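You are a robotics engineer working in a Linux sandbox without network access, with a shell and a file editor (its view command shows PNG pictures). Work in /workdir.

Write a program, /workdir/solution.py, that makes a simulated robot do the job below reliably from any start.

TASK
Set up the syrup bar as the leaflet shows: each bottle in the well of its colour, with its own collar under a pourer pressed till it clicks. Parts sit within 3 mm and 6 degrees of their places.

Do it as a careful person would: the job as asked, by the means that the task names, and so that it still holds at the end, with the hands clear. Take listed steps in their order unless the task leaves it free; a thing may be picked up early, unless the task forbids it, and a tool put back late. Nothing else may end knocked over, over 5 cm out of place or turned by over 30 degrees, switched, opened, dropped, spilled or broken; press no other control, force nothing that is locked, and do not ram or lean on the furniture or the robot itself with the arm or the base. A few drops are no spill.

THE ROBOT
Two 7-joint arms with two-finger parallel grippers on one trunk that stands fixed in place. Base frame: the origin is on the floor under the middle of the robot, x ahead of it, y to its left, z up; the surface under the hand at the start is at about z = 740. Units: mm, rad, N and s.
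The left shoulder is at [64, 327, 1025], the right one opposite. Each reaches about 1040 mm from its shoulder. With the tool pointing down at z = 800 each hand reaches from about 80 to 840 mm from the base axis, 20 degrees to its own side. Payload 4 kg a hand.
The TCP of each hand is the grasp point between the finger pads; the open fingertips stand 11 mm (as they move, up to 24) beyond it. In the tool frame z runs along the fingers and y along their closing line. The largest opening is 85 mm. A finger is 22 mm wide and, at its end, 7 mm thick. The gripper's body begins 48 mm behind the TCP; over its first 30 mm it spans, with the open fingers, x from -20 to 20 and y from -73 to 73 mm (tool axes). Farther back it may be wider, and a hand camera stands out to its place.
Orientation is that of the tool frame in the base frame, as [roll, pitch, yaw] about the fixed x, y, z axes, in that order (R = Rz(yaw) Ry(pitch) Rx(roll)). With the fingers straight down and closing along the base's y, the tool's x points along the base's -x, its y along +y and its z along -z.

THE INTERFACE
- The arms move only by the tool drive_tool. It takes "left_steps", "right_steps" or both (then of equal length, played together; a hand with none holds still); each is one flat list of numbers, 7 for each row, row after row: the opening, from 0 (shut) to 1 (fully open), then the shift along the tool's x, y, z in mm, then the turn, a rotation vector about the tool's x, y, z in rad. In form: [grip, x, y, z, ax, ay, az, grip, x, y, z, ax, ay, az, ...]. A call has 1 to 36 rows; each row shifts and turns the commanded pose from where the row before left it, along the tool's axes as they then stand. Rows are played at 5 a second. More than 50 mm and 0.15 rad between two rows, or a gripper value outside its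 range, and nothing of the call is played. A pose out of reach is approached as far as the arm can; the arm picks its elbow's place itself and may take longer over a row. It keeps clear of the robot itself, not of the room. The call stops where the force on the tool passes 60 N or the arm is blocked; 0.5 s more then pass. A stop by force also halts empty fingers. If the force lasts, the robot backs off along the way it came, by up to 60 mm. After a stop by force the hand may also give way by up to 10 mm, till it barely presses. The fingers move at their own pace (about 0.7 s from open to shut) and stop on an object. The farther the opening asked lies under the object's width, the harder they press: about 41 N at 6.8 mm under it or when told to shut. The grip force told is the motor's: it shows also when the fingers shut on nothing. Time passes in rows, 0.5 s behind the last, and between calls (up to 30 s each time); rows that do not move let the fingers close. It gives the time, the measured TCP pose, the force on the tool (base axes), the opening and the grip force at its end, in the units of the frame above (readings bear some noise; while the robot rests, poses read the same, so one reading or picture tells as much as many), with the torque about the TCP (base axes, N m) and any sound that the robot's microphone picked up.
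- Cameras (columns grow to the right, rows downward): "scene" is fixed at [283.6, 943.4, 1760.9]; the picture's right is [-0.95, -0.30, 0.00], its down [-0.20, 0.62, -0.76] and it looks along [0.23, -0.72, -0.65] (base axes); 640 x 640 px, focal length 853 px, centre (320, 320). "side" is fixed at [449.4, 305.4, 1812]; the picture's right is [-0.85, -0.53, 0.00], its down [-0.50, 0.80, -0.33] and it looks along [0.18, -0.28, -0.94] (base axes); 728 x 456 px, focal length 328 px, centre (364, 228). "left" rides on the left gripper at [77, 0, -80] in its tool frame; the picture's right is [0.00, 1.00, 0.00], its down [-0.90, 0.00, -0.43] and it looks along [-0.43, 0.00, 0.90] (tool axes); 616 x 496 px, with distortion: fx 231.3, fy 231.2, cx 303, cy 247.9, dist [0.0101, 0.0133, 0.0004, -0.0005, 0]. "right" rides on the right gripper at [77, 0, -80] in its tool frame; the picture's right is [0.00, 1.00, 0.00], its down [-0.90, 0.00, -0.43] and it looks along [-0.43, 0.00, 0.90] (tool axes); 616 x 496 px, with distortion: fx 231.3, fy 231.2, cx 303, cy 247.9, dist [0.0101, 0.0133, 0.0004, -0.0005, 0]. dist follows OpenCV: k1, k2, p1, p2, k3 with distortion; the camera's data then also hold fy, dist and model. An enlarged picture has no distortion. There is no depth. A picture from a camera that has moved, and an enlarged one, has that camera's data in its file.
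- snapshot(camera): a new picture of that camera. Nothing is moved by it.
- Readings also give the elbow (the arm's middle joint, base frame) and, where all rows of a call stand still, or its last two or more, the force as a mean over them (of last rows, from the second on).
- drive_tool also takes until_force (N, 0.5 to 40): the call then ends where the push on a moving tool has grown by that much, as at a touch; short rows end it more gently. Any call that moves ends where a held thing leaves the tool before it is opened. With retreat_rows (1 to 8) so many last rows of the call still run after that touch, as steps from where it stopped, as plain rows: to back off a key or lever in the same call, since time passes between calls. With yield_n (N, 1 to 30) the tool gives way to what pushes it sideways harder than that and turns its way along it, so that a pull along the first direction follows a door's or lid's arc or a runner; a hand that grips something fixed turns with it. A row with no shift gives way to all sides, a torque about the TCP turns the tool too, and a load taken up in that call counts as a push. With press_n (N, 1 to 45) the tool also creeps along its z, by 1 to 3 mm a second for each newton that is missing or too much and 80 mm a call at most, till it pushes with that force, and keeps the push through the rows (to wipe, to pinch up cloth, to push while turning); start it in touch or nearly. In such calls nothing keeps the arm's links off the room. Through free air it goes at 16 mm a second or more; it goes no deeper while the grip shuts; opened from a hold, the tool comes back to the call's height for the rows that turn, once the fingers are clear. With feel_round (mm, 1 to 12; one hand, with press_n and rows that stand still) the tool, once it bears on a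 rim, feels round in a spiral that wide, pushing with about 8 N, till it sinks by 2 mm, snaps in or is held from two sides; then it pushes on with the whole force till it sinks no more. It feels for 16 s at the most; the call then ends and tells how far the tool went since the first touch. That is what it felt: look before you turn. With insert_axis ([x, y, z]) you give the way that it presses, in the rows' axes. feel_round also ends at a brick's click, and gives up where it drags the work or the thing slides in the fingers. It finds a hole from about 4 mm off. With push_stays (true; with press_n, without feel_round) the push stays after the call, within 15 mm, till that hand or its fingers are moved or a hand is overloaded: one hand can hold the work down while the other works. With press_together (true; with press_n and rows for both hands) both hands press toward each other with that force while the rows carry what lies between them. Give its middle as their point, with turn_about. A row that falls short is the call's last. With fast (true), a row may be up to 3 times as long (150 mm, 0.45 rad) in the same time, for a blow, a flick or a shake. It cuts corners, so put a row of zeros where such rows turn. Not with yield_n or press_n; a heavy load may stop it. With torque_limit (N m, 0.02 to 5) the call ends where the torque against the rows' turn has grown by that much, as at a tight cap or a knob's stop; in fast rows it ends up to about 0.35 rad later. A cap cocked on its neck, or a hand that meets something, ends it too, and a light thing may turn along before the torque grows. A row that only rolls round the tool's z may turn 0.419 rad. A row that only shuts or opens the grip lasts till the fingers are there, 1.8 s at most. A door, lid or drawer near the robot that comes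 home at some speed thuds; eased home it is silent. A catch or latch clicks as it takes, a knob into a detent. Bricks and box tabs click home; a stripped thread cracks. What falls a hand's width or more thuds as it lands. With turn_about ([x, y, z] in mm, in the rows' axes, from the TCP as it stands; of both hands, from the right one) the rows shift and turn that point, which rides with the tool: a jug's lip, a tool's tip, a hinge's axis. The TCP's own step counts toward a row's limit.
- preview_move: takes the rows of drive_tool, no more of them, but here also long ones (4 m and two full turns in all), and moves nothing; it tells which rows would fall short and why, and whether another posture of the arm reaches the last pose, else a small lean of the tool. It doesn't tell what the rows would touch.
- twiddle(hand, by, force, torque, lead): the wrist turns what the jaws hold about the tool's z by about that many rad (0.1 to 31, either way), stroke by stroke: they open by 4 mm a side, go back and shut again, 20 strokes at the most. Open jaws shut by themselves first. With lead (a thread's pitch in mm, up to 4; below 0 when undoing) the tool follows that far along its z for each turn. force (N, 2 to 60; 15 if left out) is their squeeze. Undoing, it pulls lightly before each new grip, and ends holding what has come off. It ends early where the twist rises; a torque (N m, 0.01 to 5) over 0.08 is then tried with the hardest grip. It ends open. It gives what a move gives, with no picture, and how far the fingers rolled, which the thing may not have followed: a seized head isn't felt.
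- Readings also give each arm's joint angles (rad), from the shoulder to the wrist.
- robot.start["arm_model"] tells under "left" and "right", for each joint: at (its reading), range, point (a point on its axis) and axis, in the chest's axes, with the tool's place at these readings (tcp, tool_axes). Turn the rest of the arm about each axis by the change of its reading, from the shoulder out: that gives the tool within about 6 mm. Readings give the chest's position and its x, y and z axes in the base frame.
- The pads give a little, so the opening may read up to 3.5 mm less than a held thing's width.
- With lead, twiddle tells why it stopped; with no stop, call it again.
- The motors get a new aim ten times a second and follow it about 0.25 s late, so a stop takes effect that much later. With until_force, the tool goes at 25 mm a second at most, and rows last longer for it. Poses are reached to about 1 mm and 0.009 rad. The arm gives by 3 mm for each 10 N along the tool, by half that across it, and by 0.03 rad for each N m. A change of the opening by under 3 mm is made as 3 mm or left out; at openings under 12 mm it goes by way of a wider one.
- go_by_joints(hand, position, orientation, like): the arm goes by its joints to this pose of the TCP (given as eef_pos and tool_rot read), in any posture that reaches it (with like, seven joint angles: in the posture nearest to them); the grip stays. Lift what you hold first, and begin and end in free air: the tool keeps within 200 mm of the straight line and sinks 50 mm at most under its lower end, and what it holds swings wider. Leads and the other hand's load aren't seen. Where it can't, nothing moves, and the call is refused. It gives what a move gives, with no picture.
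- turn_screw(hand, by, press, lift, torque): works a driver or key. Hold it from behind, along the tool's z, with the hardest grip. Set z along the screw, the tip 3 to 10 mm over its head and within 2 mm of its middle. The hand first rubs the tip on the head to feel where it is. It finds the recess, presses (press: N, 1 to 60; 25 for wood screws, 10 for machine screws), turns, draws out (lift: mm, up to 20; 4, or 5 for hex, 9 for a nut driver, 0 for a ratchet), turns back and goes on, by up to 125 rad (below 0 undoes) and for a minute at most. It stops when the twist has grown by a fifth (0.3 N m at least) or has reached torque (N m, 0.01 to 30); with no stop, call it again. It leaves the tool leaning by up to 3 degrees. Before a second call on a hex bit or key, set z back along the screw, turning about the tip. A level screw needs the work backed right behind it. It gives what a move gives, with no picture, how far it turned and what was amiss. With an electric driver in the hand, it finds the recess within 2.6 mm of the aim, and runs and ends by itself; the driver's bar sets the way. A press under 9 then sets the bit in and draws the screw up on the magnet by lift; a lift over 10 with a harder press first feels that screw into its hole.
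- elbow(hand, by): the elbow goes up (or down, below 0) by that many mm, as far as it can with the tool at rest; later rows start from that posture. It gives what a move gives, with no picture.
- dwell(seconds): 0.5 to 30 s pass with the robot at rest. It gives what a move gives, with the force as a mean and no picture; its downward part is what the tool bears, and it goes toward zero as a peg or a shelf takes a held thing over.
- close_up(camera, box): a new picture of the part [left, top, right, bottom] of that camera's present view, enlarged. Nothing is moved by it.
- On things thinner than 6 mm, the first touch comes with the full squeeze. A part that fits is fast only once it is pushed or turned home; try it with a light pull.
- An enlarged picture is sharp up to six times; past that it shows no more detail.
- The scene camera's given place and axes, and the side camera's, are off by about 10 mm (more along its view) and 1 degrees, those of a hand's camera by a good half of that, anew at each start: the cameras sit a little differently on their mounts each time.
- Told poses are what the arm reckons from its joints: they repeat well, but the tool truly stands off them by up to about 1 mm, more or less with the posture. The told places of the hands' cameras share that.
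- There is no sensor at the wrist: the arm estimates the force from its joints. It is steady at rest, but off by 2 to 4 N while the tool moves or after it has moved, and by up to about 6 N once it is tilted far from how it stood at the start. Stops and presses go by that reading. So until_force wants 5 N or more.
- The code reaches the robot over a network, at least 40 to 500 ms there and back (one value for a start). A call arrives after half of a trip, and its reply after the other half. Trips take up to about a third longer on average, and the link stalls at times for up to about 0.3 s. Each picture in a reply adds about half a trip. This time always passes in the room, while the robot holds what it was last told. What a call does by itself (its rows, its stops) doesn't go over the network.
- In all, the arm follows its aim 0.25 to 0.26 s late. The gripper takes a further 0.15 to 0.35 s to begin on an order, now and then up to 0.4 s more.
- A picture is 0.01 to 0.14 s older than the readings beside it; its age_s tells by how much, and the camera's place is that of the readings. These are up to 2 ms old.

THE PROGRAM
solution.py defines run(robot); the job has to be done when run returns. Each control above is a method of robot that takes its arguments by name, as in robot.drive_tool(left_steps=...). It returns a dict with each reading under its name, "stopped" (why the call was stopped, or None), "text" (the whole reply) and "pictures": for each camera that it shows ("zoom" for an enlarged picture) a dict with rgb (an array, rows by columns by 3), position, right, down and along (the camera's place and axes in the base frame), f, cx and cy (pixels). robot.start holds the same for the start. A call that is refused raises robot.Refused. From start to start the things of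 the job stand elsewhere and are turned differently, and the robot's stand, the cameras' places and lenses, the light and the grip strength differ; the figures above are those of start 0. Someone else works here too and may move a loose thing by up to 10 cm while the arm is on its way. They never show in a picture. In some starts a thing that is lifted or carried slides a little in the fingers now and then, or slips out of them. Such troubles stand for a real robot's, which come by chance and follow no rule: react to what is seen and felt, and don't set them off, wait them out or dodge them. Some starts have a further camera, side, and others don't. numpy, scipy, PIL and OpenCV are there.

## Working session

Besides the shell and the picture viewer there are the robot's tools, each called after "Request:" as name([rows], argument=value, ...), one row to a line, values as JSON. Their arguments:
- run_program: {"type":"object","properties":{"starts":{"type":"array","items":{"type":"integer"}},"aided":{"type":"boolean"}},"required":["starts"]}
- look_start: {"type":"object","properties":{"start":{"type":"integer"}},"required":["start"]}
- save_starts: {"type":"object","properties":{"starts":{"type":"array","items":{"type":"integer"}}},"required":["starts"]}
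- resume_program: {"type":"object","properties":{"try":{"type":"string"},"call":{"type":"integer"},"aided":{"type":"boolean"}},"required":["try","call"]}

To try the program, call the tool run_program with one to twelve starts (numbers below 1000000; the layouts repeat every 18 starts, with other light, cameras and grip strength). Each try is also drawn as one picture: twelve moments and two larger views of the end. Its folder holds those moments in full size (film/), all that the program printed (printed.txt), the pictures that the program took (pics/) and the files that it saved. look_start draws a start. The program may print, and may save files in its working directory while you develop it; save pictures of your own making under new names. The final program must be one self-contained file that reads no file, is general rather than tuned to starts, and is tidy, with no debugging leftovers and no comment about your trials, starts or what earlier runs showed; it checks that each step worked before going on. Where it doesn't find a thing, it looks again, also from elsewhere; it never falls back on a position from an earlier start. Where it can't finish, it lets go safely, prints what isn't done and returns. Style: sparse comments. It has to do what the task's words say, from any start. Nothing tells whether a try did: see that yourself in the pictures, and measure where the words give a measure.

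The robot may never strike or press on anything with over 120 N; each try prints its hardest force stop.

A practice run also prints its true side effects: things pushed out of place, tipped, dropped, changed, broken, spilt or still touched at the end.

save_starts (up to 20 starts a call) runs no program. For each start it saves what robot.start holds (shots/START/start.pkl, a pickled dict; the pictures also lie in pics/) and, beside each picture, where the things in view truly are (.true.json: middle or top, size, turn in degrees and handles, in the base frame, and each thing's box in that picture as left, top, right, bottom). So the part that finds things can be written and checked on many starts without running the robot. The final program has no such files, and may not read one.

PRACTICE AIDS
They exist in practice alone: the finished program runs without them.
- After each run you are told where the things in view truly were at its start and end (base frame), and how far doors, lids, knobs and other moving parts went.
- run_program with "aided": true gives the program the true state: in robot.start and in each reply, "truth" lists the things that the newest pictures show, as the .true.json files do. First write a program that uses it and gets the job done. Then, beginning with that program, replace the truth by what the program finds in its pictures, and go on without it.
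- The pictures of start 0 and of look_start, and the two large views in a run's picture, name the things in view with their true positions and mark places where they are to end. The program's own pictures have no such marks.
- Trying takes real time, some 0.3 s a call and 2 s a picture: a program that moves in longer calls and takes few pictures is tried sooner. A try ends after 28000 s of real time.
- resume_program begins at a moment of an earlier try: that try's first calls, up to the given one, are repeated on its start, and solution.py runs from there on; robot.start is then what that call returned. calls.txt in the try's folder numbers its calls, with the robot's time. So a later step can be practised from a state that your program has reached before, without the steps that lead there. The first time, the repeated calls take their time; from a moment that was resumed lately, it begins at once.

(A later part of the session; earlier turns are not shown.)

```bash
cd /workdir; cat src/f_run.py
```

```text
# Where the left hand looks from: x, y, z, azimuth and tilt. The right hand's places are their mirror images.
STATIONS = ((400, 420, 1120, 0, 15), (620, 470, 1130, 0, 20), (400, 90, 1120, 0, 15), (720, 150, 1070, -15, 30))
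RACK_STATIONS = ((640, 110, 1000, -100, 20), (620, 60, 1000, 70, 8))
SLIDES = np.eye(6)[:2]


class Job(Bench):
    def __init__(self, robot):
        self.link = Link(robot)
        super().__init__([Arm(self.link, "left"), Arm(self.link, "right")])
        self.wells, self.surveys = {}, 0

    def kind(self, kind, placed=None):
        return [part for part in self.parts if part.kind == kind and placed in (None, part.placed)]

    def go(self, arm, tool):
        """Takes the empty hand to the pose, after the other one has gone to rest."""
        if self.active not in (None, arm):
            self.go(self.active, self.active.rest)
        self.active = arm
        for _ in range(2):
            way = route(arm.shoulder, arm.aim, tool, arm.gap, self.solids(arm), self.table)
            if way is not None and arm.reaches(way):
                if arm.drive([*way, way[-1]]):
                    raise Failure("the arm was stopped on its way")
                return
            log("  no way", way is None)  #dev
            arm.unwind()
        if tool is not arm.rest:
            raise Failure("the arm has no way there")

    def visit(self, arm, stations, offset):
        for x, y, z, azimuth, tilt in stations:
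            tool = pose(attitude(azimuth * arm.side, tilt), np.add((x, y * arm.side, z), offset))
            if clearance(*arm_spheres(arm.shoulder, tool[None], WIDE), self.solids(arm))[0] > 20:
                try:
                    self.go(arm, tool)
                except Failure:
                    continue
                yield tool

    def survey(self):
        """Looks over the whole table, each time from somewhat different places, and finds all that is loose."""
        first = not self.wells
        offset = np.array([(0, 0, 0), (-50, 40, 0), (-20, -60, -15), (-70, -20, 10)][self.surveys % 4])
        self.surveys += 1
        views, close = [], []
        for arm in sorted(self.arms, key=lambda arm: arm is not self.active):
            own = [arm.look() for _ in self.visit(arm, STATIONS, offset)]
            if first:
                balance(own)
            if self.rack is None:
                frame, score = search(own, RACK_REST, (450, 900, -400, 400), 4, TABLE)[0]
                log("rack", frame[:3, 3], score)  #dev
                self.rack = frame if score > 0.6 else None
            views += own
            if self.rack is not None:
                for _ in self.visit(arm, RACK_STATIONS, (*(self.rack[:2, 3] - (680, 0)), 0) if first else
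                                    offset * (0.5, 1, 0) + (*(self.rack[:2, 3] - (680, 0)), 0)):
                    views.append(arm.look())
                    if first:
                        close += [views[-1], arm.look(apply(self.rack, flat((-50, 60), (-80, 80), RACK_TOP)))]
        if first:
            self.measure_rack(close)
        self.find_parts(views)

    def measure_rack(self, views):
        if len({id(view.eye) for view in views}) == 2:
            yaw = np.degrees(np.arctan2(self.rack[1, 0], self.rack[0, 0]))
            self.rack, share = calibrate(views, np.r_[self.rack[:3, 3], yaw])
            labels = np.array([apply(self.rack, grid(np.arange(-55, -40, 2), y + np.arange(-27, 28, 2), RACK_TOP))
                               for _, y in WELLS]).reshape(6, -1, 3)
            seen = np.array([[view.sample(np.where(view.map("hand"), np.float32("nan"), view.map(colour)), labels)
                              for view in views] for colour in FLAVOURS])
            shown = np.nanmean(seen, (1, 3))
            wells = linear_sum_assignment(-np.nan_to_num(shown))[1]
            log("calibrated", self.rack[:3, 3], np.degrees(self.rack[1, 0]), share, [a.eye.mount * [1, 1, 1, 1e3, 1e3, 1e3] for a in self.arms], wells, shown[range(5), wells])  #dev
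            if share > 0.8 and shown[range(5), wells].min() > 0.2:
                self.wells = dict(zip(FLAVOURS + (None,), WELLS[[*wells, *np.setdiff1d(range(6), wells)]]))
                return
        self.rack = None
        for arm in self.arms:
            arm.eye.mount = np.zeros(6)
        raise Failure("the rack and its labels were not made out")

    def find_parts(self, views):
        rack = [solid.corners for solid in self.fixtures()[:2]]
        frame, score = search(views, LEAFLET_REST, (700, 1050, -450, 450), 4, self.table, rack)[0]
        self.leaflet = frame if score > 0.8 or self.leaflet is None else self.leaflet
        log("leaflet", frame[:3, 3], score)  #dev
        block = Part("block")
        for quality, frame in sightings(views, block, block.rest, BENCH, self.table, rack, 3)[:1]:
            self.block = frame if quality > 0.45 else self.block
            log("block", frame[:3, 3], quality)  #dev
        groups = {}
        for part in self.parts:
            if not part.placed:
                groups.setdefault((part.kind, part.colour), []).append(part)
        for (kind, _), group in sorted(groups.items(), key=lambda item: item[0][0] in ("collar", "pourer")):
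            found = []
            for rest in group[0].rests:
                found += (sightings(views, group[0], rest, BENCH, self.table, self.screens(group[0]), len(group) + 4)
                          if rest.marks else self.posts_in_block(views, group[0]))
            found.sort(key=lambda sighting: -sighting[0])
            log("seen", group[0].name, [(round(q, 2), *f[:2, 3].round(1).tolist(), round(f[2, 2])) for q, f in found[:len(group) + 2]])  #dev
            before = [part.frame for part in group if part.frame is not None]
            for part in group:
                quality, part.frame = found[0] if found else (0, None)
                if quality < 0.33:
                    part.frame = None
                    continue
                found = [other for other in found if np.linalg.norm(part.middle(other[1]) - part.middle()) > 27]
                part.sure = any(np.linalg.norm((part.frame - frame)[:3, 3]) < 4 for frame in before)

    def posts_in_block(self, views, post):
        for hole in apply(self.block, [(33, 0, 0), (-33, 0, 0)]) if self.block is not None else ():
            frame, share = fit(views, post, pose(pos=hole), 1.5 * SLIDES, (2.5, 1.5, 1), floor=hole[2] + BLOCK_TOP + 8)
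            yield 1.5 * np.nan_to_num(share), frame

    def screens(self, part):
        """Bodies that may hide this loose part or be mistaken for it."""
        low = part.kind in ("collar", "pourer")
        hulls = [hull for other in self.parts if other.frame is not None and other.name != part.name and
                 (other.placed or low and other.kind not in ("collar", "pourer")) for hull in other.hulls()]
        hulls += [hull for other in self.parts if other.placed and other.name == part.name for hull in other.hulls()]
        if low:
            hulls += [solid.corners for solid in self.fixtures()[:3]]
        if self.block is not None and (low or part.kind == "post"):
            hulls.append(apply(self.block, box((-66, 66), (-31, 31), (0, BLOCK_TOP))))
        return hulls

    def before(self, view, part, frame=None):
        """The other parts' bodies that are nearer to the camera than this one."""
        far = np.linalg.norm(part.middle(frame) - view.place)
        return [hull for other in self.parts if other is not part and other.frame is not None
                for hull in other.hulls() if np.linalg.norm(hull.mean(0) - view.place) < far]

    def check_around(self, arm, target):
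        """Makes sure that the loose parts near the target still lie where they were seen."""
        view = arm.look()
        for part in self.parts:
            if part.placed or part.frame is None or np.linalg.norm(part.middle() - target.middle()) > 220:
                continue
            hidden = self.before(view, part) + self.screens(part)
            share = fit([view], part, part.frame, 2 * SLIDES, (2.5, 1.5, 1), hidden)[1]
            log("   around", part.name, round(share, 2), part.sure)  #dev
            if share < 0.2 and not part.sure:
                raise Failure(f"the {part.name} is not where it was")

    def inspect(self, arm, part):
        """Takes the part's pose from a close look. Returns how it differs from what was known."""
        view = arm.look(np.vstack(part.hulls()))
        floor = self.table + BLOCK_TOP + 8 if part.kind == "post" and part.rest is part.rests[0] else 0.0
        frame, share = fit([view], part, part.frame, table_twists(part.rest, 2.0), (4, 2.5, 1.5, 1),
                           self.before(view, part), floor)
        change = frame @ np.linalg.inv(part.frame)
        log("inspect", part.name, (frame - part.frame)[:3, 3], angle_between(frame, part.frame).round(1), round(share, 2), "at", frame[:3, 3])  #dev
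        if share > 0.45:
            part.frame = frame
            return change
        if not part.sure:
            raise Failure(f"the {part.name} is not where it was")
        part.sure = False
        return np.eye(4)

    def goals(self, part):
        """The free places that this part may have in the finished bar."""
        height = self.table + SEATS[part.kind][0]
        if part.kind in ("bottle", "cup"):
            spots = apply(self.rack, [(*self.wells[part.colour], 0)])
        elif part.kind == "post":
            spots = apply(self.rack, np.c_[HOLES, [0, 0]])
        elif part.kind == "sign":
            a, b = (apply(post.frame, (0, 0, 200)) for post in self.kind("post"))
            return [pose(turn("z", np.degrees(np.arctan2(*(a - b)[1::-1]))), (*(a + b)[:2] / 2, height))]
        else:
            spots = [bottle.frame[:3, 3] for bottle in self.kind("bottle") if part.colour in (None, bottle.colour)]
        taken = [other.frame[:2, 3] for other in self.kind(part.kind, True)]
        return [pose(pos=(*spot[:2], height)) for spot in spots
                if all(np.linalg.norm(spot[:2] - other) > 20 for other in taken)]

    def choose(self, parts):
        """The part that is easiest to place now, with its goal."""
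        pairs = [(part, goal) for part in parts for goal in self.goals(part)]
        costs = [min([plan.cost for plan in self.plans(part, part.frame, goal)[:1]] + [99]) + part.misses
                 for part, goal in pairs]
        return pairs[int(np.argmin(costs))]

    def carry_way(self, arm, part, start, end, held, width):
        return route(arm.shoulder, start, end, width, self.solids(arm, part), self.table, self.load(part, held),
                     keep_tilt=part.kind in ("bottle", "cup") and part.rest is part.rests[0])

    def approach(self, part, goal):
        """Brings a hand over the part and looks at it. Returns the plan and where it leads."""
        refusals = 0
        for _, plan, target in self.options(part, goal)[:40]:
            arm, rise = plan.arm, SEATS[part.kind][1] + ABOVE if target is goal else ABOVE
            lifted = shifted(plan.pick, UP * LIFT)
            way = self.carry_way(arm, part, lifted, shifted(plan.place, UP * rise), np.linalg.inv(plan.grasp.frame),
                                 plan.grasp.width)
            if way is None:
                continue
            log("plan", part.name, arm.name, round(plan.cost, 2), "direct" if target is goal else "relay", "pick", plan.pick[:3, 3], attitude_angles(plan.pick).round(), plan.pick_gap, "place", plan.place[:3, 3], attitude_angles(plan.place).round(), plan.place_gap)  #dev
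            high = self.hover(arm, plan.pick, max(HOVER, self.table + 180 - plan.pick[2, 3]))
            self.go(arm, high)
            if arm.reaches(np.array([plan.pick, lifted, *way[::2], way[-1], plan.place])):
                break
            refusals += 1
            if refusals == 1:
                arm.unwind()
            if refusals == 6:
                raise Failure(f"the {part.name} is out of reach")
        else:
            raise Failure(f"there is no way to place the {part.name}")
        self.check_around(arm, part)
        if arm.move(self.hover(arm, plan.pick)):
            raise Failure("the arm was stopped on its way")
        known = part.frame
        plan.pick = self.inspect(arm, part) @ plan.pick
        if np.linalg.norm((part.frame - known)[:3, 3]) > 5 or angle_between(part.frame, known) > 8:
            return self.approach(part, goal)
        return plan, target

    def take(self, part, plan):
        """Grips the part and lifts it. Returns its pose in the hand."""
        arm, width = plan.arm, plan.grasp.width
        arm.open_to(plan.pick_gap)
        arm.move(shifted(plan.pick, UP * min(LIFT, 26 + plan.pick_gap / 6)))
        if arm.creep(plan.pick, 8) and arm.tool[2, 3] > plan.pick[2, 3] + 2:
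            raise Failure(f"the fingers met something over the {part.name}")
        arm.open_to(width - 4 if part.kind == "cup" else 0)
        if not arm.holds(width):
            arm.open_to(plan.pick_gap)
            raise Failure(f"the fingers missed the {part.name}")
        off = np.linalg.inv(arm.tool) @ apply4(plan.pick, plan.grasp)
        held = shifted(np.linalg.inv(plan.grasp.frame), off[:3] * (1, 0, 1))
        self.in_hand(arm, part, plan.grasp, held)  #dev
        arm.move(shifted(plan.pick, UP * LIFT), 20)
        return held

    def in_hand(self, arm, part, grasp, held):
        """The part's pose in the hand, anew from a picture if it has slid. Also gives that picture."""
        if not arm.holds(grasp.width):
            raise Failure(f"the {part.name} slipped out")
        frame = arm.tool @ held
        view = arm.look(np.vstack(part.hulls(frame)))
        x, y, z = arm.tool[:3, :3].T
        lever = frame[:3, 3] - apply(frame, grasp.point)
        twists = np.array([(*3 * x, 0, 0, 0), (*3 * z, 0, 0, 0), (*0.3 * y, 0, 0, 0), 0.08 * np.r_[np.cross(y, lever), y],
                           0.005 * np.r_[np.cross(x, lever), x], 0.005 * np.r_[np.cross(z, lever), z]])
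        tight = np.array([0.1, 0.1, 1, 0.04, 1, 1])[:, None]
        best, share = fit([view], part, frame, twists * tight, (1.5, 1))
        log("  in hand tight", np.linalg.inv(arm.tool)[:3, :3] @ (best - frame)[:3, 3], angle_between(best, frame).round(1), round(share, 2))  #dev
        for slide, swing in [(0, 0)] + [(s, a) for s in (0, 7) for a in (0, 7, -7, 16, -16)][1:] * int(not share > 0.55):
            start = shifted(frame @ pose(pos=grasp.point), -UP * slide)
            start = pose(cv2.Rodrigues(y * np.radians(swing))[0] @ start[:3, :3], start[:3, 3]) @ pose(pos=-grasp.point)
            loose, agreed = fit([view], part, start, twists)
            log("  in hand loose", slide, swing, np.linalg.inv(arm.tool)[:3, :3] @ (loose - frame)[:3, 3], angle_between(loose, frame).round(1), round(agreed, 2))  #dev
            if agreed > max(share + 0.08, 0.45):
                best, share = loose, agreed
        return np.linalg.inv(arm.tool) @ best, view

    def rack_offset(self, view, part, frame):
        """How far the rack shows from its known place in this picture: the arm's own error in this posture."""
        hidden = [hull for other in self.parts if other.frame is not None
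                  for hull in other.hulls(frame if other is part else None)]
        seen, share = fit([view], Rack, self.rack, 0.8 * SLIDES, (2, 1.2, 1), hidden)
        log("  rack offset", (seen - self.rack)[:2, 3], round(share, 2))  #dev
        return (seen - self.rack)[:3, 3] if share > 0.6 else np.zeros(3)

    def insert(self, part, plan, held):
        """Lowers the held part into or onto its seat, feeling for it where it catches. Returns whether it is in."""
        arm, depth = plan.arm, SEATS[part.kind][1]
        seat = plan.place @ np.linalg.inv(plan.grasp.frame)
        pecks = np.vstack([(0, 0, 0), ring(1, 0, 6)[[0, 3, 1, 4, 2, 5]], ring(2, 0, 8)[[1, 5, 3, 7, 0, 4, 2, 6]]])
        for peck in pecks * (1.4 if part.kind == "post" else 2.2):
            for _ in range(3):
                before = held
                held, view = self.in_hand(arm, part, plan.grasp, held)
                if np.linalg.norm((held - before)[:3, 3]) < 2 and angle_between(held, before) < 2:
                    break
                arm.move(shifted(seat @ np.linalg.inv(held), UP * (depth + ABOVE)))
            offset = self.rack_offset(view, part, arm.tool @ held)
            place = shifted(seat, offset + peck) @ np.linalg.inv(held)
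            left = lambda: arm.tool[2, 3] - place[2, 3]
            arm.move(shifted(place, UP * (depth + 6)))
            arm.creep(shifted(place, UP * -3), 6)
            if left() > 2.5:
                if part.kind in ("collar", "pourer", "sign"):
                    arm.press(9, 3, feel_round=3.5)
                else:
                    arm.press(10, 4)
                if 2.5 < left() < depth - 5:
                    arm.creep(shifted(arm.aim, UP * -(left() + 3)), 10)
            log("  remaining", round(left(), 1))  #dev
            if left() <= 2.5:
                return True
            arm.rise(shifted(place, UP * (depth + ABOVE)))
        return False

    def set_down(self, part, plan, held, frame):
        """Lowers the held part till it bears, with the part's frame as given."""
        arm = plan.arm
        held = self.in_hand(arm, part, plan.grasp, held)[0]
        place = frame @ np.linalg.inv(held)
        arm.move(shifted(place, UP * max(8, arm.aim[2, 3] - place[2, 3] - 10)))
        arm.creep(shifted(place, UP * -2), 6)

    def let_go(self, arm, gap):
        arm.open_to(gap)
        arm.rise(shifted(arm.tool, UP * LIFT))

    def confirm(self, arm, part, goal):
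        """Looks whether the part sits at its goal."""
        view = arm.look(np.vstack(part.hulls(goal)))
        frame, share = fit([view], part, goal, SLIDES, (3, 1.5, 1), self.before(view, part, goal),
                           self.table + RACK_TOP + 15)
        log("confirm", part.name, (frame - goal)[:2, 3], round(share, 2))  #dev
        return frame, share

    def click(self, part):
        """Presses the pourer home with the fingertips, on both sides of its spout."""
        heard = self.link.clicks
        tools = np.array([pose(attitude(azimuth, tilt), apply(part.frame, (0, 0, 18.5))) @ pose(pos=(10, 0, -tip_reach(15)))
                          for tilt in (6, 12, 20, 28) for azimuth in range(0, 360, 15)])
        options = [(cost + attitude_angles(tool)[1] / 15 + (arm is not self.active), arm, tool) for arm in self.arms
                   for cost, tool in zip(rate(arm.shoulder, tools, (15,), self.solids(arm, part), self.table, 45)[0], tools)]
        for _, arm, tool in sorted(options, key=lambda option: option[0])[:1]:
            self.go(arm, shifted(tool, UP * 45))
            arm.open_to(15)
            arm.move(shifted(tool, UP * 16))
            if arm.creep(shifted(tool, UP * -5), 6):
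                for force in (20, 30, 38, 45):
                    if self.link.clicks == heard:
                        arm.press(force, 6)
            arm.rise(shifted(tool, UP * 50))
            arm.open_to(WIDE)
        return self.link.clicks > heard

    def place(self, part, goal):
        """One go at a part: to its goal, or to a stopover from which the goal is easier."""
        plan, target = self.approach(part, goal)
        arm, origin = plan.arm, plan.pick @ np.linalg.inv(plan.grasp.frame)
        held = self.take(part, plan)
        heard = self.link.clicks
        rise = SEATS[part.kind][1] + ABOVE if target is goal else ABOVE
        way = self.carry_way(arm, part, arm.aim, shifted(plan.place, UP * rise), held, plan.grasp.width)
        if way is not None and not arm.drive([*way, way[-1]]):
            if target is not goal:
                self.set_down(part, plan, held, plan.place @ np.linalg.inv(plan.grasp.frame))
                part.frame, part.sure = target, False
                self.let_go(arm, plan.place_gap)
                arm.open_to(WIDE)
                return
            if self.insert(part, plan, held):
                self.let_go(arm, plan.place_gap)
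                part.frame, part.placed = goal, True
                arm.move(self.hover(arm, plan.place))
                arm.open_to(WIDE)
                self.confirm(arm, part, goal)
                part.clicked = self.link.clicks > heard
                if part.kind == "pourer" and not part.clicked:
                    part.clicked = self.click(part)
                    log("clicked", part.clicked)  #dev
                return
        raise SystemExit("put back")

    def work(self):
        for arm in self.arms:
            arm.unwind()
        self.survey()
        self.steps()

    def steps(self):
        for kind in SEATS:
            while self.kind(kind, False):
                checkpoint(self)  #dev
                parts = [part for part in self.kind(kind, False) if part.frame is not None]
                part = None
                try:
                    if not parts:
                        raise Failure(f"the {self.kind(kind, False)[0].name} is not in sight")
                    part, goal = self.choose(parts)
                    self.place(part, goal)
                except Failure as failure:
                    log("FAILURE", failure)  #dev
                    print(failure)
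                    if self.surveys > 4:
                        return
                    if part:
                        part.misses += 1
                    self.active.rise(shifted(self.active.tool, UP * LIFT))
                    self.active.open_to(WIDE)
                    self.survey()
        self.go(self.active, self.active.rest)


def apply4(pick, grasp):
    return pick[:, 3]


def run(robot):
    Job(robot).work()
```

```bash
cd /workdir; cat dev/wrap.py dev/lib.py dev/build.py dev/t6.py dev/t2.py dev/t3.py dev/pv.py dev/t8.py; ls runs | tail -30
```

```text
import pickle, glob, traceback, time, os
np.set_printoptions(suppress=True, linewidth=250, precision=1, legacy="1.25")
STATE = {"calls": 0, "views": [], "points": {}, "job": None}
LOG = open("log.txt", "w")


def log(*a):
    print(STATE["calls"], *a, file=LOG, flush=True)


def notes(r):
    return [l[:150] for l in r["text"].split("\n") if not l.startswith(("clock", "left_", "right_", "chest", "left joints", "right joints"))]


def keep(v):
    STATE["views"].append(dict(call=STATE["calls"], tool=v.tool, gap=v.gap, f=v.f, centre=v.centre,
                               arm=[a.name for a in STATE["job"].arms if a.eye is v.eye][0]))


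def snapshot_of(job):
    return dict(clock=job.link.reading["clock"], clicks=job.link.clicks,
                job={k: v for k, v in vars(job).items() if k not in ("link", "arms", "parts", "active")},
                active=job.active and job.active.name,
                arms=[dict(mount=a.eye.mount, gain=a.eye.gain, opening=a.opening, aim=a.aim) for a in job.arms],
                parts=[{k: v for k, v in vars(p).items() if k not in ("pieces", "circles", "solids", "rests")} for p in job.parts])


def checkpoint(job):
    STATE["points"][STATE["calls"]] = pickle.loads(pickle.dumps(snapshot_of(job)))
    log("== checkpoint", job.link.reading["clock"])


_run, _init = run, Job.__init__


def _remember(self, robot):
    _init(self, robot)
    STATE["job"] = self


Job.__init__ = _remember


def run(robot):
    t0 = time.time()
    try:
        if robot.start["clock"] > 0:
            tr, call = open("/workdir/dev/resume.txt").read().split()
            s = pickle.load(open(glob.glob(f"/workdir/runs/{tr}*/state.pkl")[0], "rb"))["points"][int(call)]
            job = Job(robot)
            STATE["calls"] = int(call)
            vars(job).update(s["job"])
            job.link.clicks = s["clicks"]
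            for a, d in zip(job.arms, s["arms"]):
                a.eye.mount, a.eye.gain, a.opening, a.aim = d["mount"], d["gain"], d["opening"], d["aim"]
                if a.name == s["active"]:
                    job.active = a
            for p, d in zip(job.parts, s["parts"]):
                vars(p).update(d)
            job.steps()
        else:
            _run(robot)
    except BaseException:
        log(traceback.format_exc())
        print(traceback.format_exc()[-300:])
    finally:
        job = STATE.pop("job")
        STATE["end"] = snapshot_of(job)
        pickle.dump(STATE, open("state.pkl", "wb"))
        print("calls", STATE["calls"], "clock", job.link.reading["clock"], "real", round(time.time() - t0), "surveys", job.surveys)
import sys,glob; sys.path.insert(0,'/workdir/dev')
for _f in sorted(glob.glob('/workdir/src/*.py')): exec(compile(open(_f).read(),_f,'exec'))
from sv import load
from col import truth
import pickle,time
from PIL import Image,ImageDraw
np.set_printoptions(suppress=True,linewidth=200,precision=2,legacy='1.25')
def notes(r): return ""
def reading_pose(r,h): return pose(Rotation.from_euler('xyz',r[h+'_tool_rot']).as_matrix(),r[h+'_eef_pos'])
def survey(n):
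    eyes={h:Eye() for h in('left','right')}
    return eyes,[View(p,eyes[h],reading_pose(r,h),r[h+'_finger_gap']) for h,k,p,r in load(n)]
def sheet(ims,cols,f='/workdir/v/m.png'):
    ims=[np.ascontiguousarray(i if i.ndim==3 else np.dstack([i]*3)).clip(0,255).astype(np.uint8) for i in ims]
    h=max(i.shape[0] for i in ims); w=max(i.shape[1] for i in ims); M=np.zeros((h*((len(ims)+cols-1)//cols),w*cols,3),np.uint8)
    for k,i in enumerate(ims): M[k//cols*h:k//cols*h+i.shape[0],k%cols*w:k%cols*w+i.shape[1]]=i
    Image.fromarray(M).save(f)
def calibrated(n):
    eyes,vs=survey(n); R,c=pickle.load(open('/workdir/dev/cal.pkl','rb'))[n]
    for h in eyes: eyes[h].mount,eyes[h].gain=c[h]
    return R,eyes,vs
import json
def runview(run,num,eye,gap=85):
    f=glob.glob(f'/workdir/runs/{run:03d}_*/pics/{num:03d}_*.png')[0]; d=json.load(open(f[:-4]+'.json')); d['rgb']=np.array(Image.open(f).convert('RGB'))
    ax=Rotation.from_matrix([d['right'],d['down'],d['along']]).as_matrix(); Rt=ax.T@CAMERA_AXES
    return View(d,eye,pose(Rt,np.array(d['position'])-Rt@CAMERA_AT),gap)
def overlay(v,items,k=1,hand=True):
    im=cv2.resize((v.map('rgb')*170).clip(0,255).astype(np.uint8),None,fx=k,fy=k,interpolation=cv2.INTER_CUBIC)
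    if hand:
        cs,_=cv2.findContours(v.map('hand').astype(np.uint8),cv2.RETR_LIST,cv2.CHAIN_APPROX_NONE); cv2.drawContours(im,[c*k for c in cs],-1,(255,128,0),1)
    for p,F in items:
        for pts,nn,st in outline(v,p,F,v.map('hand')):
            for u in (v.project(pts)+.5)*k-.5: cv2.circle(im,tuple(np.round(u*16).astype(int).tolist()),14,(0,255,255) if st!='steel' else (255,0,255),-1,cv2.LINE_AA,4)
    return im
VERBOSE=[0]
def log(*a):
    if VERBOSE[0]: print(*a)
def keep(v): pass
class FakeRobot:
    def __init__(s,n): s.start=pickle.load(open(f'/workdir/shots/{n}/start.pkl','rb'))
STATE={"calls":0}
def checkpoint(j): pass
class Run:
    def __init__(s,name):
        s.dir=sorted(glob.glob(f'/workdir/runs/{name}*'))[0]; s.state=pickle.load(open(s.dir+'/state.pkl','rb')); e=s.state['end']
        s.eyes={}
        for h,d in zip(('left','right'),e['arms']): s.eyes[h]=Eye(); s.eyes[h].mount,s.eyes[h].gain=d['mount'],d['gain']
        s.files=sorted(glob.glob(s.dir+'/pics/*_zoom.png'),key=lambda f:int(f.split('/')[-1].split('_')[0]))[-len(s.state['views']):]; s.rack=e['job']['rack']; s.calls=[v['call'] for v in s.state['views']]
    def view(s,call):
        k=s.calls.index(call); m=s.state['views'][k]
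        return View(dict(rgb=np.array(Image.open(s.files[k]).convert('RGB')),f=m['f'],cx=m['centre'][0]+.5,cy=m['centre'][1]+.5),s.eyes[m['arm']],m['tool'],m['gap'])
    def survey(s,k=0):
        return [v for v in (s.view(c) for c in s.calls[:16]) if v.f<250]
    def job(s,call=None):
        j=Job(FakeRobot(0)); d=s.state['points'][call] if call else s.state['end']; vars(j).update(d['job'])
        for a,x in zip(j.arms,d['arms']):
            a.eye,a.aim=s.eyes[a.name],x['aim']
            if a.name==d['active']: j.active=a
        for p,x in zip(j.parts,d['parts']): vars(p).update(x)
        return j
import glob,sys
def build(dev=True,out='/workdir/solution.py'):
    s='\n\n'.join(open(f).read() for f in sorted(glob.glob('/workdir/src/*.py')))
    if dev: s+='\n\n'+open('/workdir/dev/wrap.py').read()
    else: s=''.join(l for l in s.splitlines(True) if not l.rstrip().endswith('#dev'))
    compile(s,out,'exec'); open(out,'w').write(s)
if __name__=='__main__': build(dev='final' not in sys.argv)
from lib import *
VERBOSE[0]=1
for n in map(int,sys.argv[1:]):
    R,eyes,vs=calibrated(n); W=[v for v in vs if v.f<250]; W=W[:5]+W[6:11]; tr=truth(n)
    j=Job(FakeRobot(n)); j.rack=R; t0=time.time(); j.find_parts(W); print(time.time()-t0,[t['centre'][:2] for t in tr if t['name'].endswith('post')])
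from lib import *
for n in map(int,sys.argv[1:]):
    t0=time.time(); R,eyes,vs=calibrated(n); T=R[2,3]; W=[v for v in vs if v.f<250]; W=W[:5]+W[6:11]; tr=truth(n)
    lf=search(W,LEAFLET_REST,(700,1050,-450,450),4,T,[apply(R,box((-62,72),(-237,237),(0,35)))],2)
    L=lf[0][0]; hid=[apply(R,box((-62,72),(-237,237),(0,35))),apply(L@LEAFLET_LEAN,box((0,),(-215,215),(0,330)))]; parts=[]; line=''
    for kind,cols,cnt in(('bottle',FLAVOURS,1),('sign',[None],1),('cup',[None],1),('post',[None],2),('collar',FLAVOURS,1),('pourer',[None],5)):
        low=kind in('collar','pourer'); good=[]; bad=[]; es=[]; alt=[]
        for c in cols:
            p=Part(kind,c); h=hid+[x for q in parts if q.kind not in('collar','pourer') for x in q.hulls()] if low else []
            f=sightings(W,p,p.rests[0],BENCH,T,h,cnt+4); g=sightings(W,p,p.rests[1],BENCH,T,h,2) if len(p.rests)>1 else []
            bad+=[q for q,_ in f[cnt:]]; alt+=[q for q,_ in g]
            for q,G in f[:cnt]:
                p=Part(kind,c); p.frame=G; parts.append(p); good.append(q)
                mid=apply(G,[0,0,24 if kind=='pourer' else 0])[:2]
                tt=[t for t in tr if t['name'].endswith(kind) and (not c or t['name'].startswith(c))]
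                e=min([mid-t['centre'][:2] for t in tt],key=np.linalg.norm) if tt else np.array([99,99])
                if kind=='pourer' and np.linalg.norm(e)>30: e=np.array([0,0])
                es.append(np.linalg.norm(e))
        line+=f"{kind[:3]} {min(good):.2f}/{max(bad+[0]):.2f}/{max(alt+[0]):.2f} e{max(es):.1f}{'!!!' if max(es)>3 else ''}; "
    print(n,line,round(time.time()-t0,1),flush=True); pickle.dump((R,L,[(p.kind,p.colour,p.frame) for p in parts]),open(f'/workdir/dev/found{n}.pkl','wb'))
from lib import *
import random
def setup(n):
    link=Link(FakeRobot(n)); arms=[Arm(link,'left'),Arm(link,'right')]; b=Bench(arms); R,L,f=pickle.load(open(f'/workdir/dev/found{n}.pkl','rb')); b.rack,b.leaflet=R,L
    tr=truth(n); f=[x for x in f if x[0] not in('cup','post')]+[(t['name'].split()[-1],None,pose(pos=[*t['centre'][:2],740])) for t in tr if t['name'].split()[-1] in('cup','post')]
    for p in b.parts:
        x=next((x for x in f if x[0]==p.kind and x[1]==p.colour),None)
        if x is None: print('missing',p.name); continue
        p.frame=x[2]; f=[y for y in f if y is not x]
    a,c=[p.frame[:3,3] for p in b.parts if p.kind=='post']; b.block=pose(turn('z',np.degrees(np.arctan2(*(a-c)[1::-1]))),(a+c)/2)
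    return b
if __name__=='__main__':
  for n in map(int,sys.argv[1:]):
    b=setup(n); t0=time.time(); out=f'{n}: '
    for kind in('bottle','collar','pourer','cup','post','sign'):
        for i,p in enumerate([p for p in b.parts if p.kind==kind and p.frame is not None]):
            xy={'cup':WELLS[5],'post':HOLES[i%2],'sign':(56,0)}.get(kind,WELLS[i]); goal=b.rack@pose(turn('z',90*(kind=='sign')),(*xy,SEATS[kind][0]))
            for hop in range(3):
                op=b.options(p,goal); ok=False
                for k,(c,pl,g) in enumerate(op[:25]):
                    arm=pl.arm; held=np.linalg.inv(pl.grasp.frame); H=b.hover(arm,pl.pick)
                    r1=route(arm.shoulder,arm.aim if arm is b.active else arm.rest,H,WIDE,b.solids(arm),740)
                    r2=route(arm.shoulder,shifted(pl.pick,UP*LIFT),shifted(pl.place,UP*(SEATS[kind][1]+10 if g is goal else 15)),pl.grasp.width,b.solids(arm,p),740,b.load(p,held),kind in('bottle','cup'))
                    if r1 is not None and r2 is not None: ok=True; break
                if not ok: out+=f'{kind[:3]} FAIL({len(op)}) at {p.frame[:2,3].round()}; '; p.frame=goal; break
                A,B=attitude_angles(pl.pick),attitude_angles(pl.place)
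                out+=f"{kind[:3]}{'' if g is goal else '>>'}{arm.name[0]} {pl.cost:.1f}{'#%d'%k if k else ''} t{A[1]:.0f}"+(f'/{B[1]:.0f}' if kind=='pourer' else '')+'; '
                p.frame=g; b.active=arm; arm.aim=b.hover(arm,pl.place)
                if g is goal: break
    print(out,round(time.time()-t0))
from lib import *
r=Run(sys.argv[1]); cols=int(sys.argv[2]); w=int(sys.argv[3]); ims=[]
for c in map(int,sys.argv[4:]):
    v=r.view(c); im=overlay(v,[])
    for call,kind,colour,F,*_ in r.state.get('fits',[]):
        if call==c: im=overlay(v,[(Part(kind,colour),F)])
    im=cv2.resize(im,(w,int(w*500/616)),interpolation=cv2.INTER_AREA); cv2.putText(im,f'{c} f{v.f:.0f}',(3,14),0,.5,(255,255,0),1); ims.append(im)
sheet(ims,cols)
from lib import *
import re
r=Run('014'); L=open(r.dir+'/log.txt').read().splitlines(); pts=sorted(r.state['points']); ims={}
for l in L:
    m=re.match(r'(\d+) inspect (.*?) \[.*at \[(.*)\]',l)
    if not m: continue
    c=int(m[1]); at=np.array(m[3].split(),float); j=r.job(max(p for p in pts if p<c))
    p=min([p for p in j.parts if p.name==m[2] and not p.placed],key=lambda p:np.linalg.norm(p.frame[:3,3]-at)); v=r.view(c)
    floor=778 if p.kind=='post' else 0; t0=time.time()
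    F,sh=match(v,p,p.frame,table_twists(p.rest,2.5),j.before(v,p),floor); t=time.time()-t0
    away=[match(v,p,shifted(p.frame,d),table_twists(p.rest,2.5),j.before(v,p),floor)[1] for d in ring(16,0,4)]
    out=f'{c} {p.name}: {F[:2,3]} d{(F[:3,3]-at)[:2].round(1)} {sh:.2f} away {np.nanmax(away):.2f}'; ims[c]=overlay(v,[(p,F)]); k=r.calls.index(c)
    if c!=273:
        g=r.view(r.calls[k+1]); held=np.linalg.inv(g.tool)@F; piv=np.array([0,0,tip_reach(g.gap)-8]); 
        ax=held[:3,2] if p.kind!='sign' else held[:3,0]; held=pose(Rotation.from_rotvec(np.cross(ax,unit(ax*[1,0,1]))).as_matrix()@held[:3,:3],held[:3,3]*[1,0,1])
        for cc in r.calls[k+1:k+3]:
            v=r.view(cc); x,y,z=v.tool[:3,:3].T; G=v.tool@held; P=apply(v.tool,piv)
            tight=np.array([(*.4*x,0,0,0),(*.4*z,0,0,0),(*.3*y,0,0,0),(0,0,0,*.003*y),(0,0,0,*.003*x),(0,0,0,*.003*z)])
            A,a=match(v,p,G,tight,pivot=P); loose=np.array([(*4*x,0,0,0),(*4*z,0,0,0),(0,0,0,*.1*y)]); B,b=match(v,p,A,loose,pivot=P)
            W=pose(Rotation.from_rotvec(.07*y).as_matrix(),P+3*x-4*z)@pose(pos=-P)@A; _,w0=match(v,p,W,tight,pivot=P); C,cs=match(v,p,W,loose,pivot=P)
            out+=f' | {a:.2f} {b:.2f} {np.linalg.norm((A-B)[:3,3]):.1f}mm {angle_between(A,B):.0f}; off {w0:.2f}>{cs:.2f} {np.linalg.norm((A-C)[:3,3]):.1f}mm {angle_between(A,C):.0f}'; ims[cc]=overlay(v,[(p,A)])
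    print(out)
pickle.dump(ims,open('/tmp/ims.pkl','wb'))
sheet([cv2.resize(ims[c],(450,365),interpolation=cv2.INTER_AREA) for c in (52,60,126,225,230,258,319,324,327,360,546,554,575,588,611,619)],4)
002_start3
003_start0
004_start0
005_start0
006_start0
006_start1
006_start2
006_start3
006_start4
006_start5
006_start6
006_start7
006_start8
007_start10
007_start11
007_start12
007_start13
007_start14
007_start15
007_start16
007_start17
007_start9
009_start0
010_start0
011_start0
012_start0
013_start0
014_start0
```

```bash
cd /workdir; ls runs/014*/ | head; grep -vE "around|seen |in hand" runs/014*/log.txt | sed -n '1,400p' | cut -c1-330 | awk 'NR>=28 && NR<=62'; echo ...; grep -ohE "\['.*" runs/014*/log.txt | sed -E 's/[0-9]+(\.[0-9]+)?/N/g' | sort | uniq -c | sort -rn | cut -c1-420 | head -20
```

```text
calls.txt
film
film.png
log.txt
pics
printed.txt
solution.py
state.pkl
56   right 2 {} at [594.2 206.  890.3] [36.  20.2  0.1] err [ 0.2 -0.3  0.5] F [0.7, -1.2, 0.6] gap 23.5 q [ 42.  56. -11.  49.  16.  56. -18.] []
58   right 4 {} at [594.1 206.2 931.1] [36.  20.1  0.1] err [ 0.2 -0.3 -0.6] F [0.8, -0.1, -2.2] gap 23.5 q [ 43.  55. -12.  44.  15.  62. -17.] []
59   right 21 {} at [674.7 -87.6 939.4] [23.8 20.   0.1] err [-1.1  0.4 -0.3] F [0.7, -1.1, -2.9] gap 23.5 q [ 14.  40. -13.  73.  10.  48.  -4.] []
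60   rack offset [-0.4 -0.1] 0.92
61   right 2 {} at [675.6 -88.6 931.3] [23.8 20.   0.1] err [ 0.1 -0.4 -0.1] F [1.5, 0.3, -3.5] gap 23.5 q [ 14.  40. -12.  74.  10.  47.  -4.] []
62   right 8 {'until_force': 6} at [675.7 -87.8 896.2] [23.8 20.   0.1] err [0.2 0.4 2.8] F [1.6, -0.4, -1.5] gap 23.5 q [ 14.  43. -12.  77.  11.  42.  -5.] ["stopped in row 8 (right hand): the force on the tool changed by as much as was asked; the commanded pose now lies on the row's line, as far along as t"]
62   left -0.15795003970958987
63   right 2 {} at [675.7 -87.8 896.3] [23.8 20.1  0.1] err [0.  0.  0.1] F [1.0, -0.3, 0.2] gap 36.0 q [ 14.  43. -12.  77.  11.  42.  -5.] []
64   right 4 {} at [675.5 -87.4 938.7] [23.8 20.1  0.1] err [-0.2  0.4  0.4] F [0.2, 0.6, -1.4] gap 36.0 q [ 14.  40. -12.  73.  10.  48.  -4.] []
65   right 3 {} at [675.7 -88.4 955.6] [24.3 20.  -0. ] err [-0.1 -0.4 -0.1] F [1.7, 0.6, -0.6] gap 36.0 q [ 14.  39. -13.  72.  10.  50.  -3.] []
66   right 2 {} at [675.7 -88.4 955.3] [24.3 20.  -0. ] err [-0.1 -0.3 -0.4] F [1.7, 0.5, -0.6] gap 85.2 q [ 14.  39. -13.  72.  10.  50.  -3.] []
67 confirm purple bottle [-0.7  0.6] 0.79
67 == checkpoint 107.8
67 plan blue bottle right 0.39 direct pick [481.5 276.6 889.7] [48. 20. -0.] 42.0 place [ 675.9 -160.   895.7] [24. 20. -0.] 36.0
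69   right 13 {} at [480.5 276.1 948.3] [47.9 19.8 -0.3] err [-1.  -0.5 -1.4] F [0.5, 0.5, -0.1] gap 85.2 q [ 52.  51. -13.  49.  16.  62. -16.] []
72   right 2 {} at [480.7 275.9 948.5] [47.9 19.8 -0.3] err [-0.8 -0.7 -1.2] F [0.4, 0.5, 0.0] gap 85.2 q [ 52.  51. -13.  49.  16.  61. -16.] []
73 inspect blue bottle [ 0.8 -0.7  0. ] 0.0 0.98 at [485.2 279.1 739.8]
74   right 2 {} at [481.  276.5 949.3] [47.9 20.1  0.1] err [-0.3  0.1 -0.1] F [0.5, -0.1, -0.4] gap 41.5 q [ 51.  51. -14.  49.  16.  61. -16.] []
75   right 3 {} at [482.4 276.  921.8] [47.9 20.1  0.1] err [ 0.1  0.1 -0.9] F [1.0, -1.1, -0.4] gap 41.5 q [ 51.  52. -13.  52.  16.  57. -16.] []
76   right 7 {'until_force': 8} at [482.2 275.8 889.1] [47.9 20.1  0.1] err [-0.1 -0.1 -0.6] F [1.2, -0.2, 1.1] gap 41.5 q [ 51.  54. -13.  55.  17.  53. -17.] []
77   right 2 {} at [482.2 275.9 889.6] [47.9 20.1  0.1] err [-0.1  0.   0.1] F [1.8, -0.2, 1.1] gap 23.5 q [ 51.  54. -13.  55.  17.  53. -17.] []
79   right 4 {} at [482.4 275.6 930.7] [47.9 20.   0.1] err [ 0.1 -0.3 -1. ] F [0.3, -1.1, -2.7] gap 23.5 q [ 51.  52. -13.  51.  16.  58. -16.] []
80   right 27 {} at [ 678.  -158.7  940.3] [24.2 19.9 -0.2] err [2.1 1.3 0.6] F [-0.4, 0.1, -2.5] gap 23.5 q [  7.  37. -12.  78.   6.  46.   6.] []
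81   rack offset [-0.6  0. ] 0.94
82   right 2 {} at [ 675.2 -160.6  930.5] [24.1 20.   0.3] err [-0.1 -0.5 -0. ] F [0.6, -0.2, -1.8] gap 23.5 q [  7.  38. -12.  79.   5.  44.   6.] []
83   right 8 {'until_force': 6} at [ 675.5 -159.7  895.6] [24.1 20.1  0.3] err [0.2 0.4 3.1] F [1.3, 0.3, 2.9] gap 23.5 q [  7.  40. -11.  82.   6.  39.   6.] []
83   left 0.0827894819484527
84   right 2 {} at [ 675.3 -159.8  895.7] [24.1 20.   0.3] err [-0.2 -0.1  0.1] F [0.9, 0.1, 0.8] gap 36.0 q [  7.  40. -11.  82.   6.  39.   6.] []
85   right 4 {} at [ 675.  -159.4  934.6] [24.1 20.   0.3] err [-0.3  0.4 -3.1] F [0.0, -0.2, -1.2] gap 36.0 q [  7.  37. -12.  79.   5.  45.   6.] []
86   right 2 {} at [ 675.  -160.6  937.6] [24.1 20.   0.3] err [-0.3 -0.8 -0.1] F [1.6, -0.3, -0.6] gap 36.0 q [  7.  37. -12.  79.   5.  45.   6.] []
87   right 3 {} at [ 676.2 -160.4  955.5] [24.1 20.   0.3] err [ 0.3 -0.4 -0.2] F [0.8, -0.6, -1.7] gap 36.0 q [  7.  36. -12.  77.   5.  48.   6.] []
88   right 2 {} at [ 676.1 -160.4  955.5] [24.1 20.   0.3] err [ 0.1 -0.3 -0.1] F [0.8, -0.7, -1.8] gap 85.2 q [  7.  36. -12.  77.   5.  48.   6.] []
89 confirm blue bottle [-0.7  0.6] 0.89
89 == checkpoint 137.7
89 plan yellow bottle left 0.42 direct pick [723.9 209.7 888.9] [-12.  10.  -0.] 42.0 place [677.8  58.6 894.9] [-24.  10.  -0.] 36.0
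...
      5 ['heard: snap']
      1 ['the right tool went since the first touch: [N, N, -N]', 'stopped in row N (right hand): it sank and bears again, or is held from two sides; the commanded pose is now the measured one']
      1 ['the left tool went since the first touch: [-N, N, -N]', 'stopped in row N (left hand): it sank and bears again, or is held from two sides; the commanded pose is now the measured one']
      1 ['the left tool went since the first touch: [-N, -N, -N]']
```

View /workdir/start0/pics/000_scene.png

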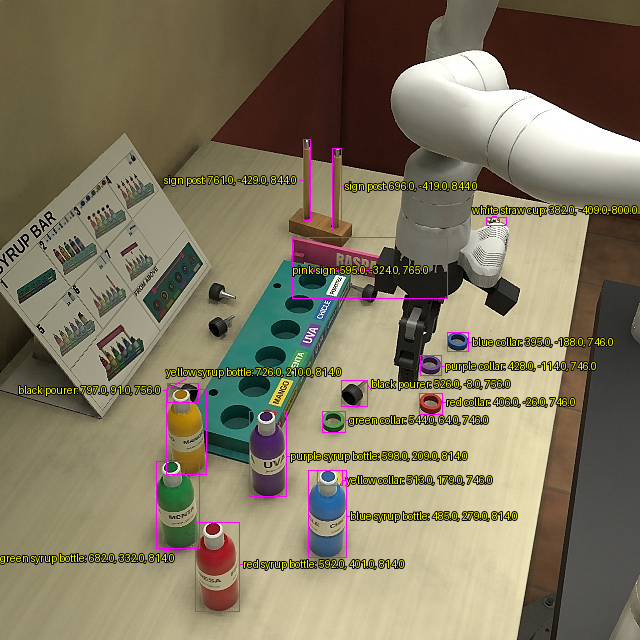

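```bash
cd /workdir; ls v | head -50; ls runs/001*/pics | head -30; ls runs/014*/film; cat runs/014*/printed.txt | tail -5; tail -5 runs/014*/calls.txt | cut -c1-200
```

```text
a.png
b.png
m.png
sc0.png
sc1.png
sc2.png
00_0s.png
01_44s.png
02_79s.png
03_118s.png
04_169s.png
05_215s.png
06_303s.png
07_389s.png
08_538s.png
09_747s.png
10_832s.png
11_937s.png
the pourer is not where it was
there is no way to place the pourer
calls 628 clock 937.0 real 678 surveys 3
624 930.4 s drive_tool
625 932.2 s drive_tool
626 932.4 s close_up
627 932.6 s preview_move
628 937.0 s drive_toolls: cannot access 'runs/001*/pics': No such file or directory
```

View /workdir/runs/014_start0/film.png

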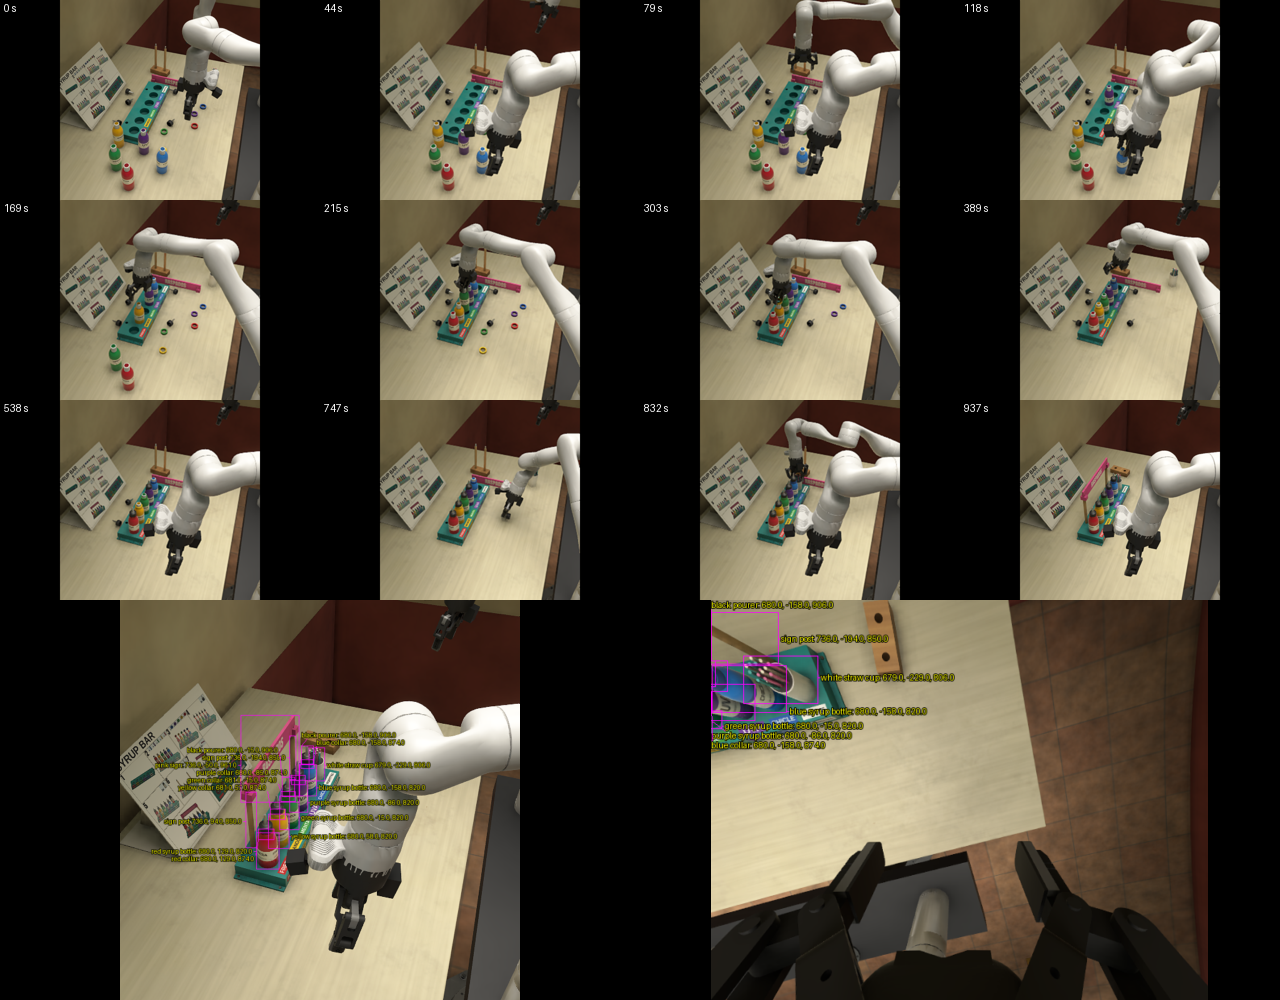

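```bash
cd /workdir; ls runs | head -8; for d in runs/00[1-3]*; do echo $d; ls $d/pics | grep png | tr '\n' ' '; echo; done | cut -c1-900; ls dev v
```

```text
002_start3
003_start0
004_start0
005_start0
006_start0
006_start1
006_start2
006_start3
runs/002_start3
000_left.png 000_right.png 000_scene.png 000_side.png 001_zoom.png 002_zoom.png 003_zoom.png 004_zoom.png 005_zoom.png 006_zoom.png 007_zoom.png 008_zoom.png 
runs/003_start0
000_left.png 000_right.png 000_scene.png 000_side.png 002_right.png 003_zoom.png 
dev:
__pycache__
build.py
cal.pkl
col.py
ex.py
found0.pkl
found1.pkl
found10.pkl
found11.pkl
found12.pkl
found13.pkl
found14.pkl
found15.pkl
found16.pkl
found17.pkl
found2.pkl
found3.pkl
found4.pkl
found5.pkl
found6.pkl
found7.pkl
found8.pkl
found9.pkl
g.py
g2.py
kin.py
lib.py
m.py
pv.py
rackfit.py
sv.py
t1.py
t2.py
t3.py
t4.py
t5.py
t6.py
t7.py
t8.py
wrap.py

v:
a.png
b.png
m.png
sc0.png
sc1.png
sc2.png
```

```bash
cd /workdir; python3 -c "
from PIL import Image
import glob
fs=sorted(glob.glob('runs/002_start3/pics/00[1-8]_zoom.png'))+['runs/003_start0/pics/003_zoom.png']
M=Image.new('RGB',(1200,1200))
for k,f in enumerate(fs):
    im=Image.open(f); im.thumbnail((400,400)); M.paste(im,(k%3*400,k//3*400))
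M.save('v/m.png')"
```

```text
(no output)
```

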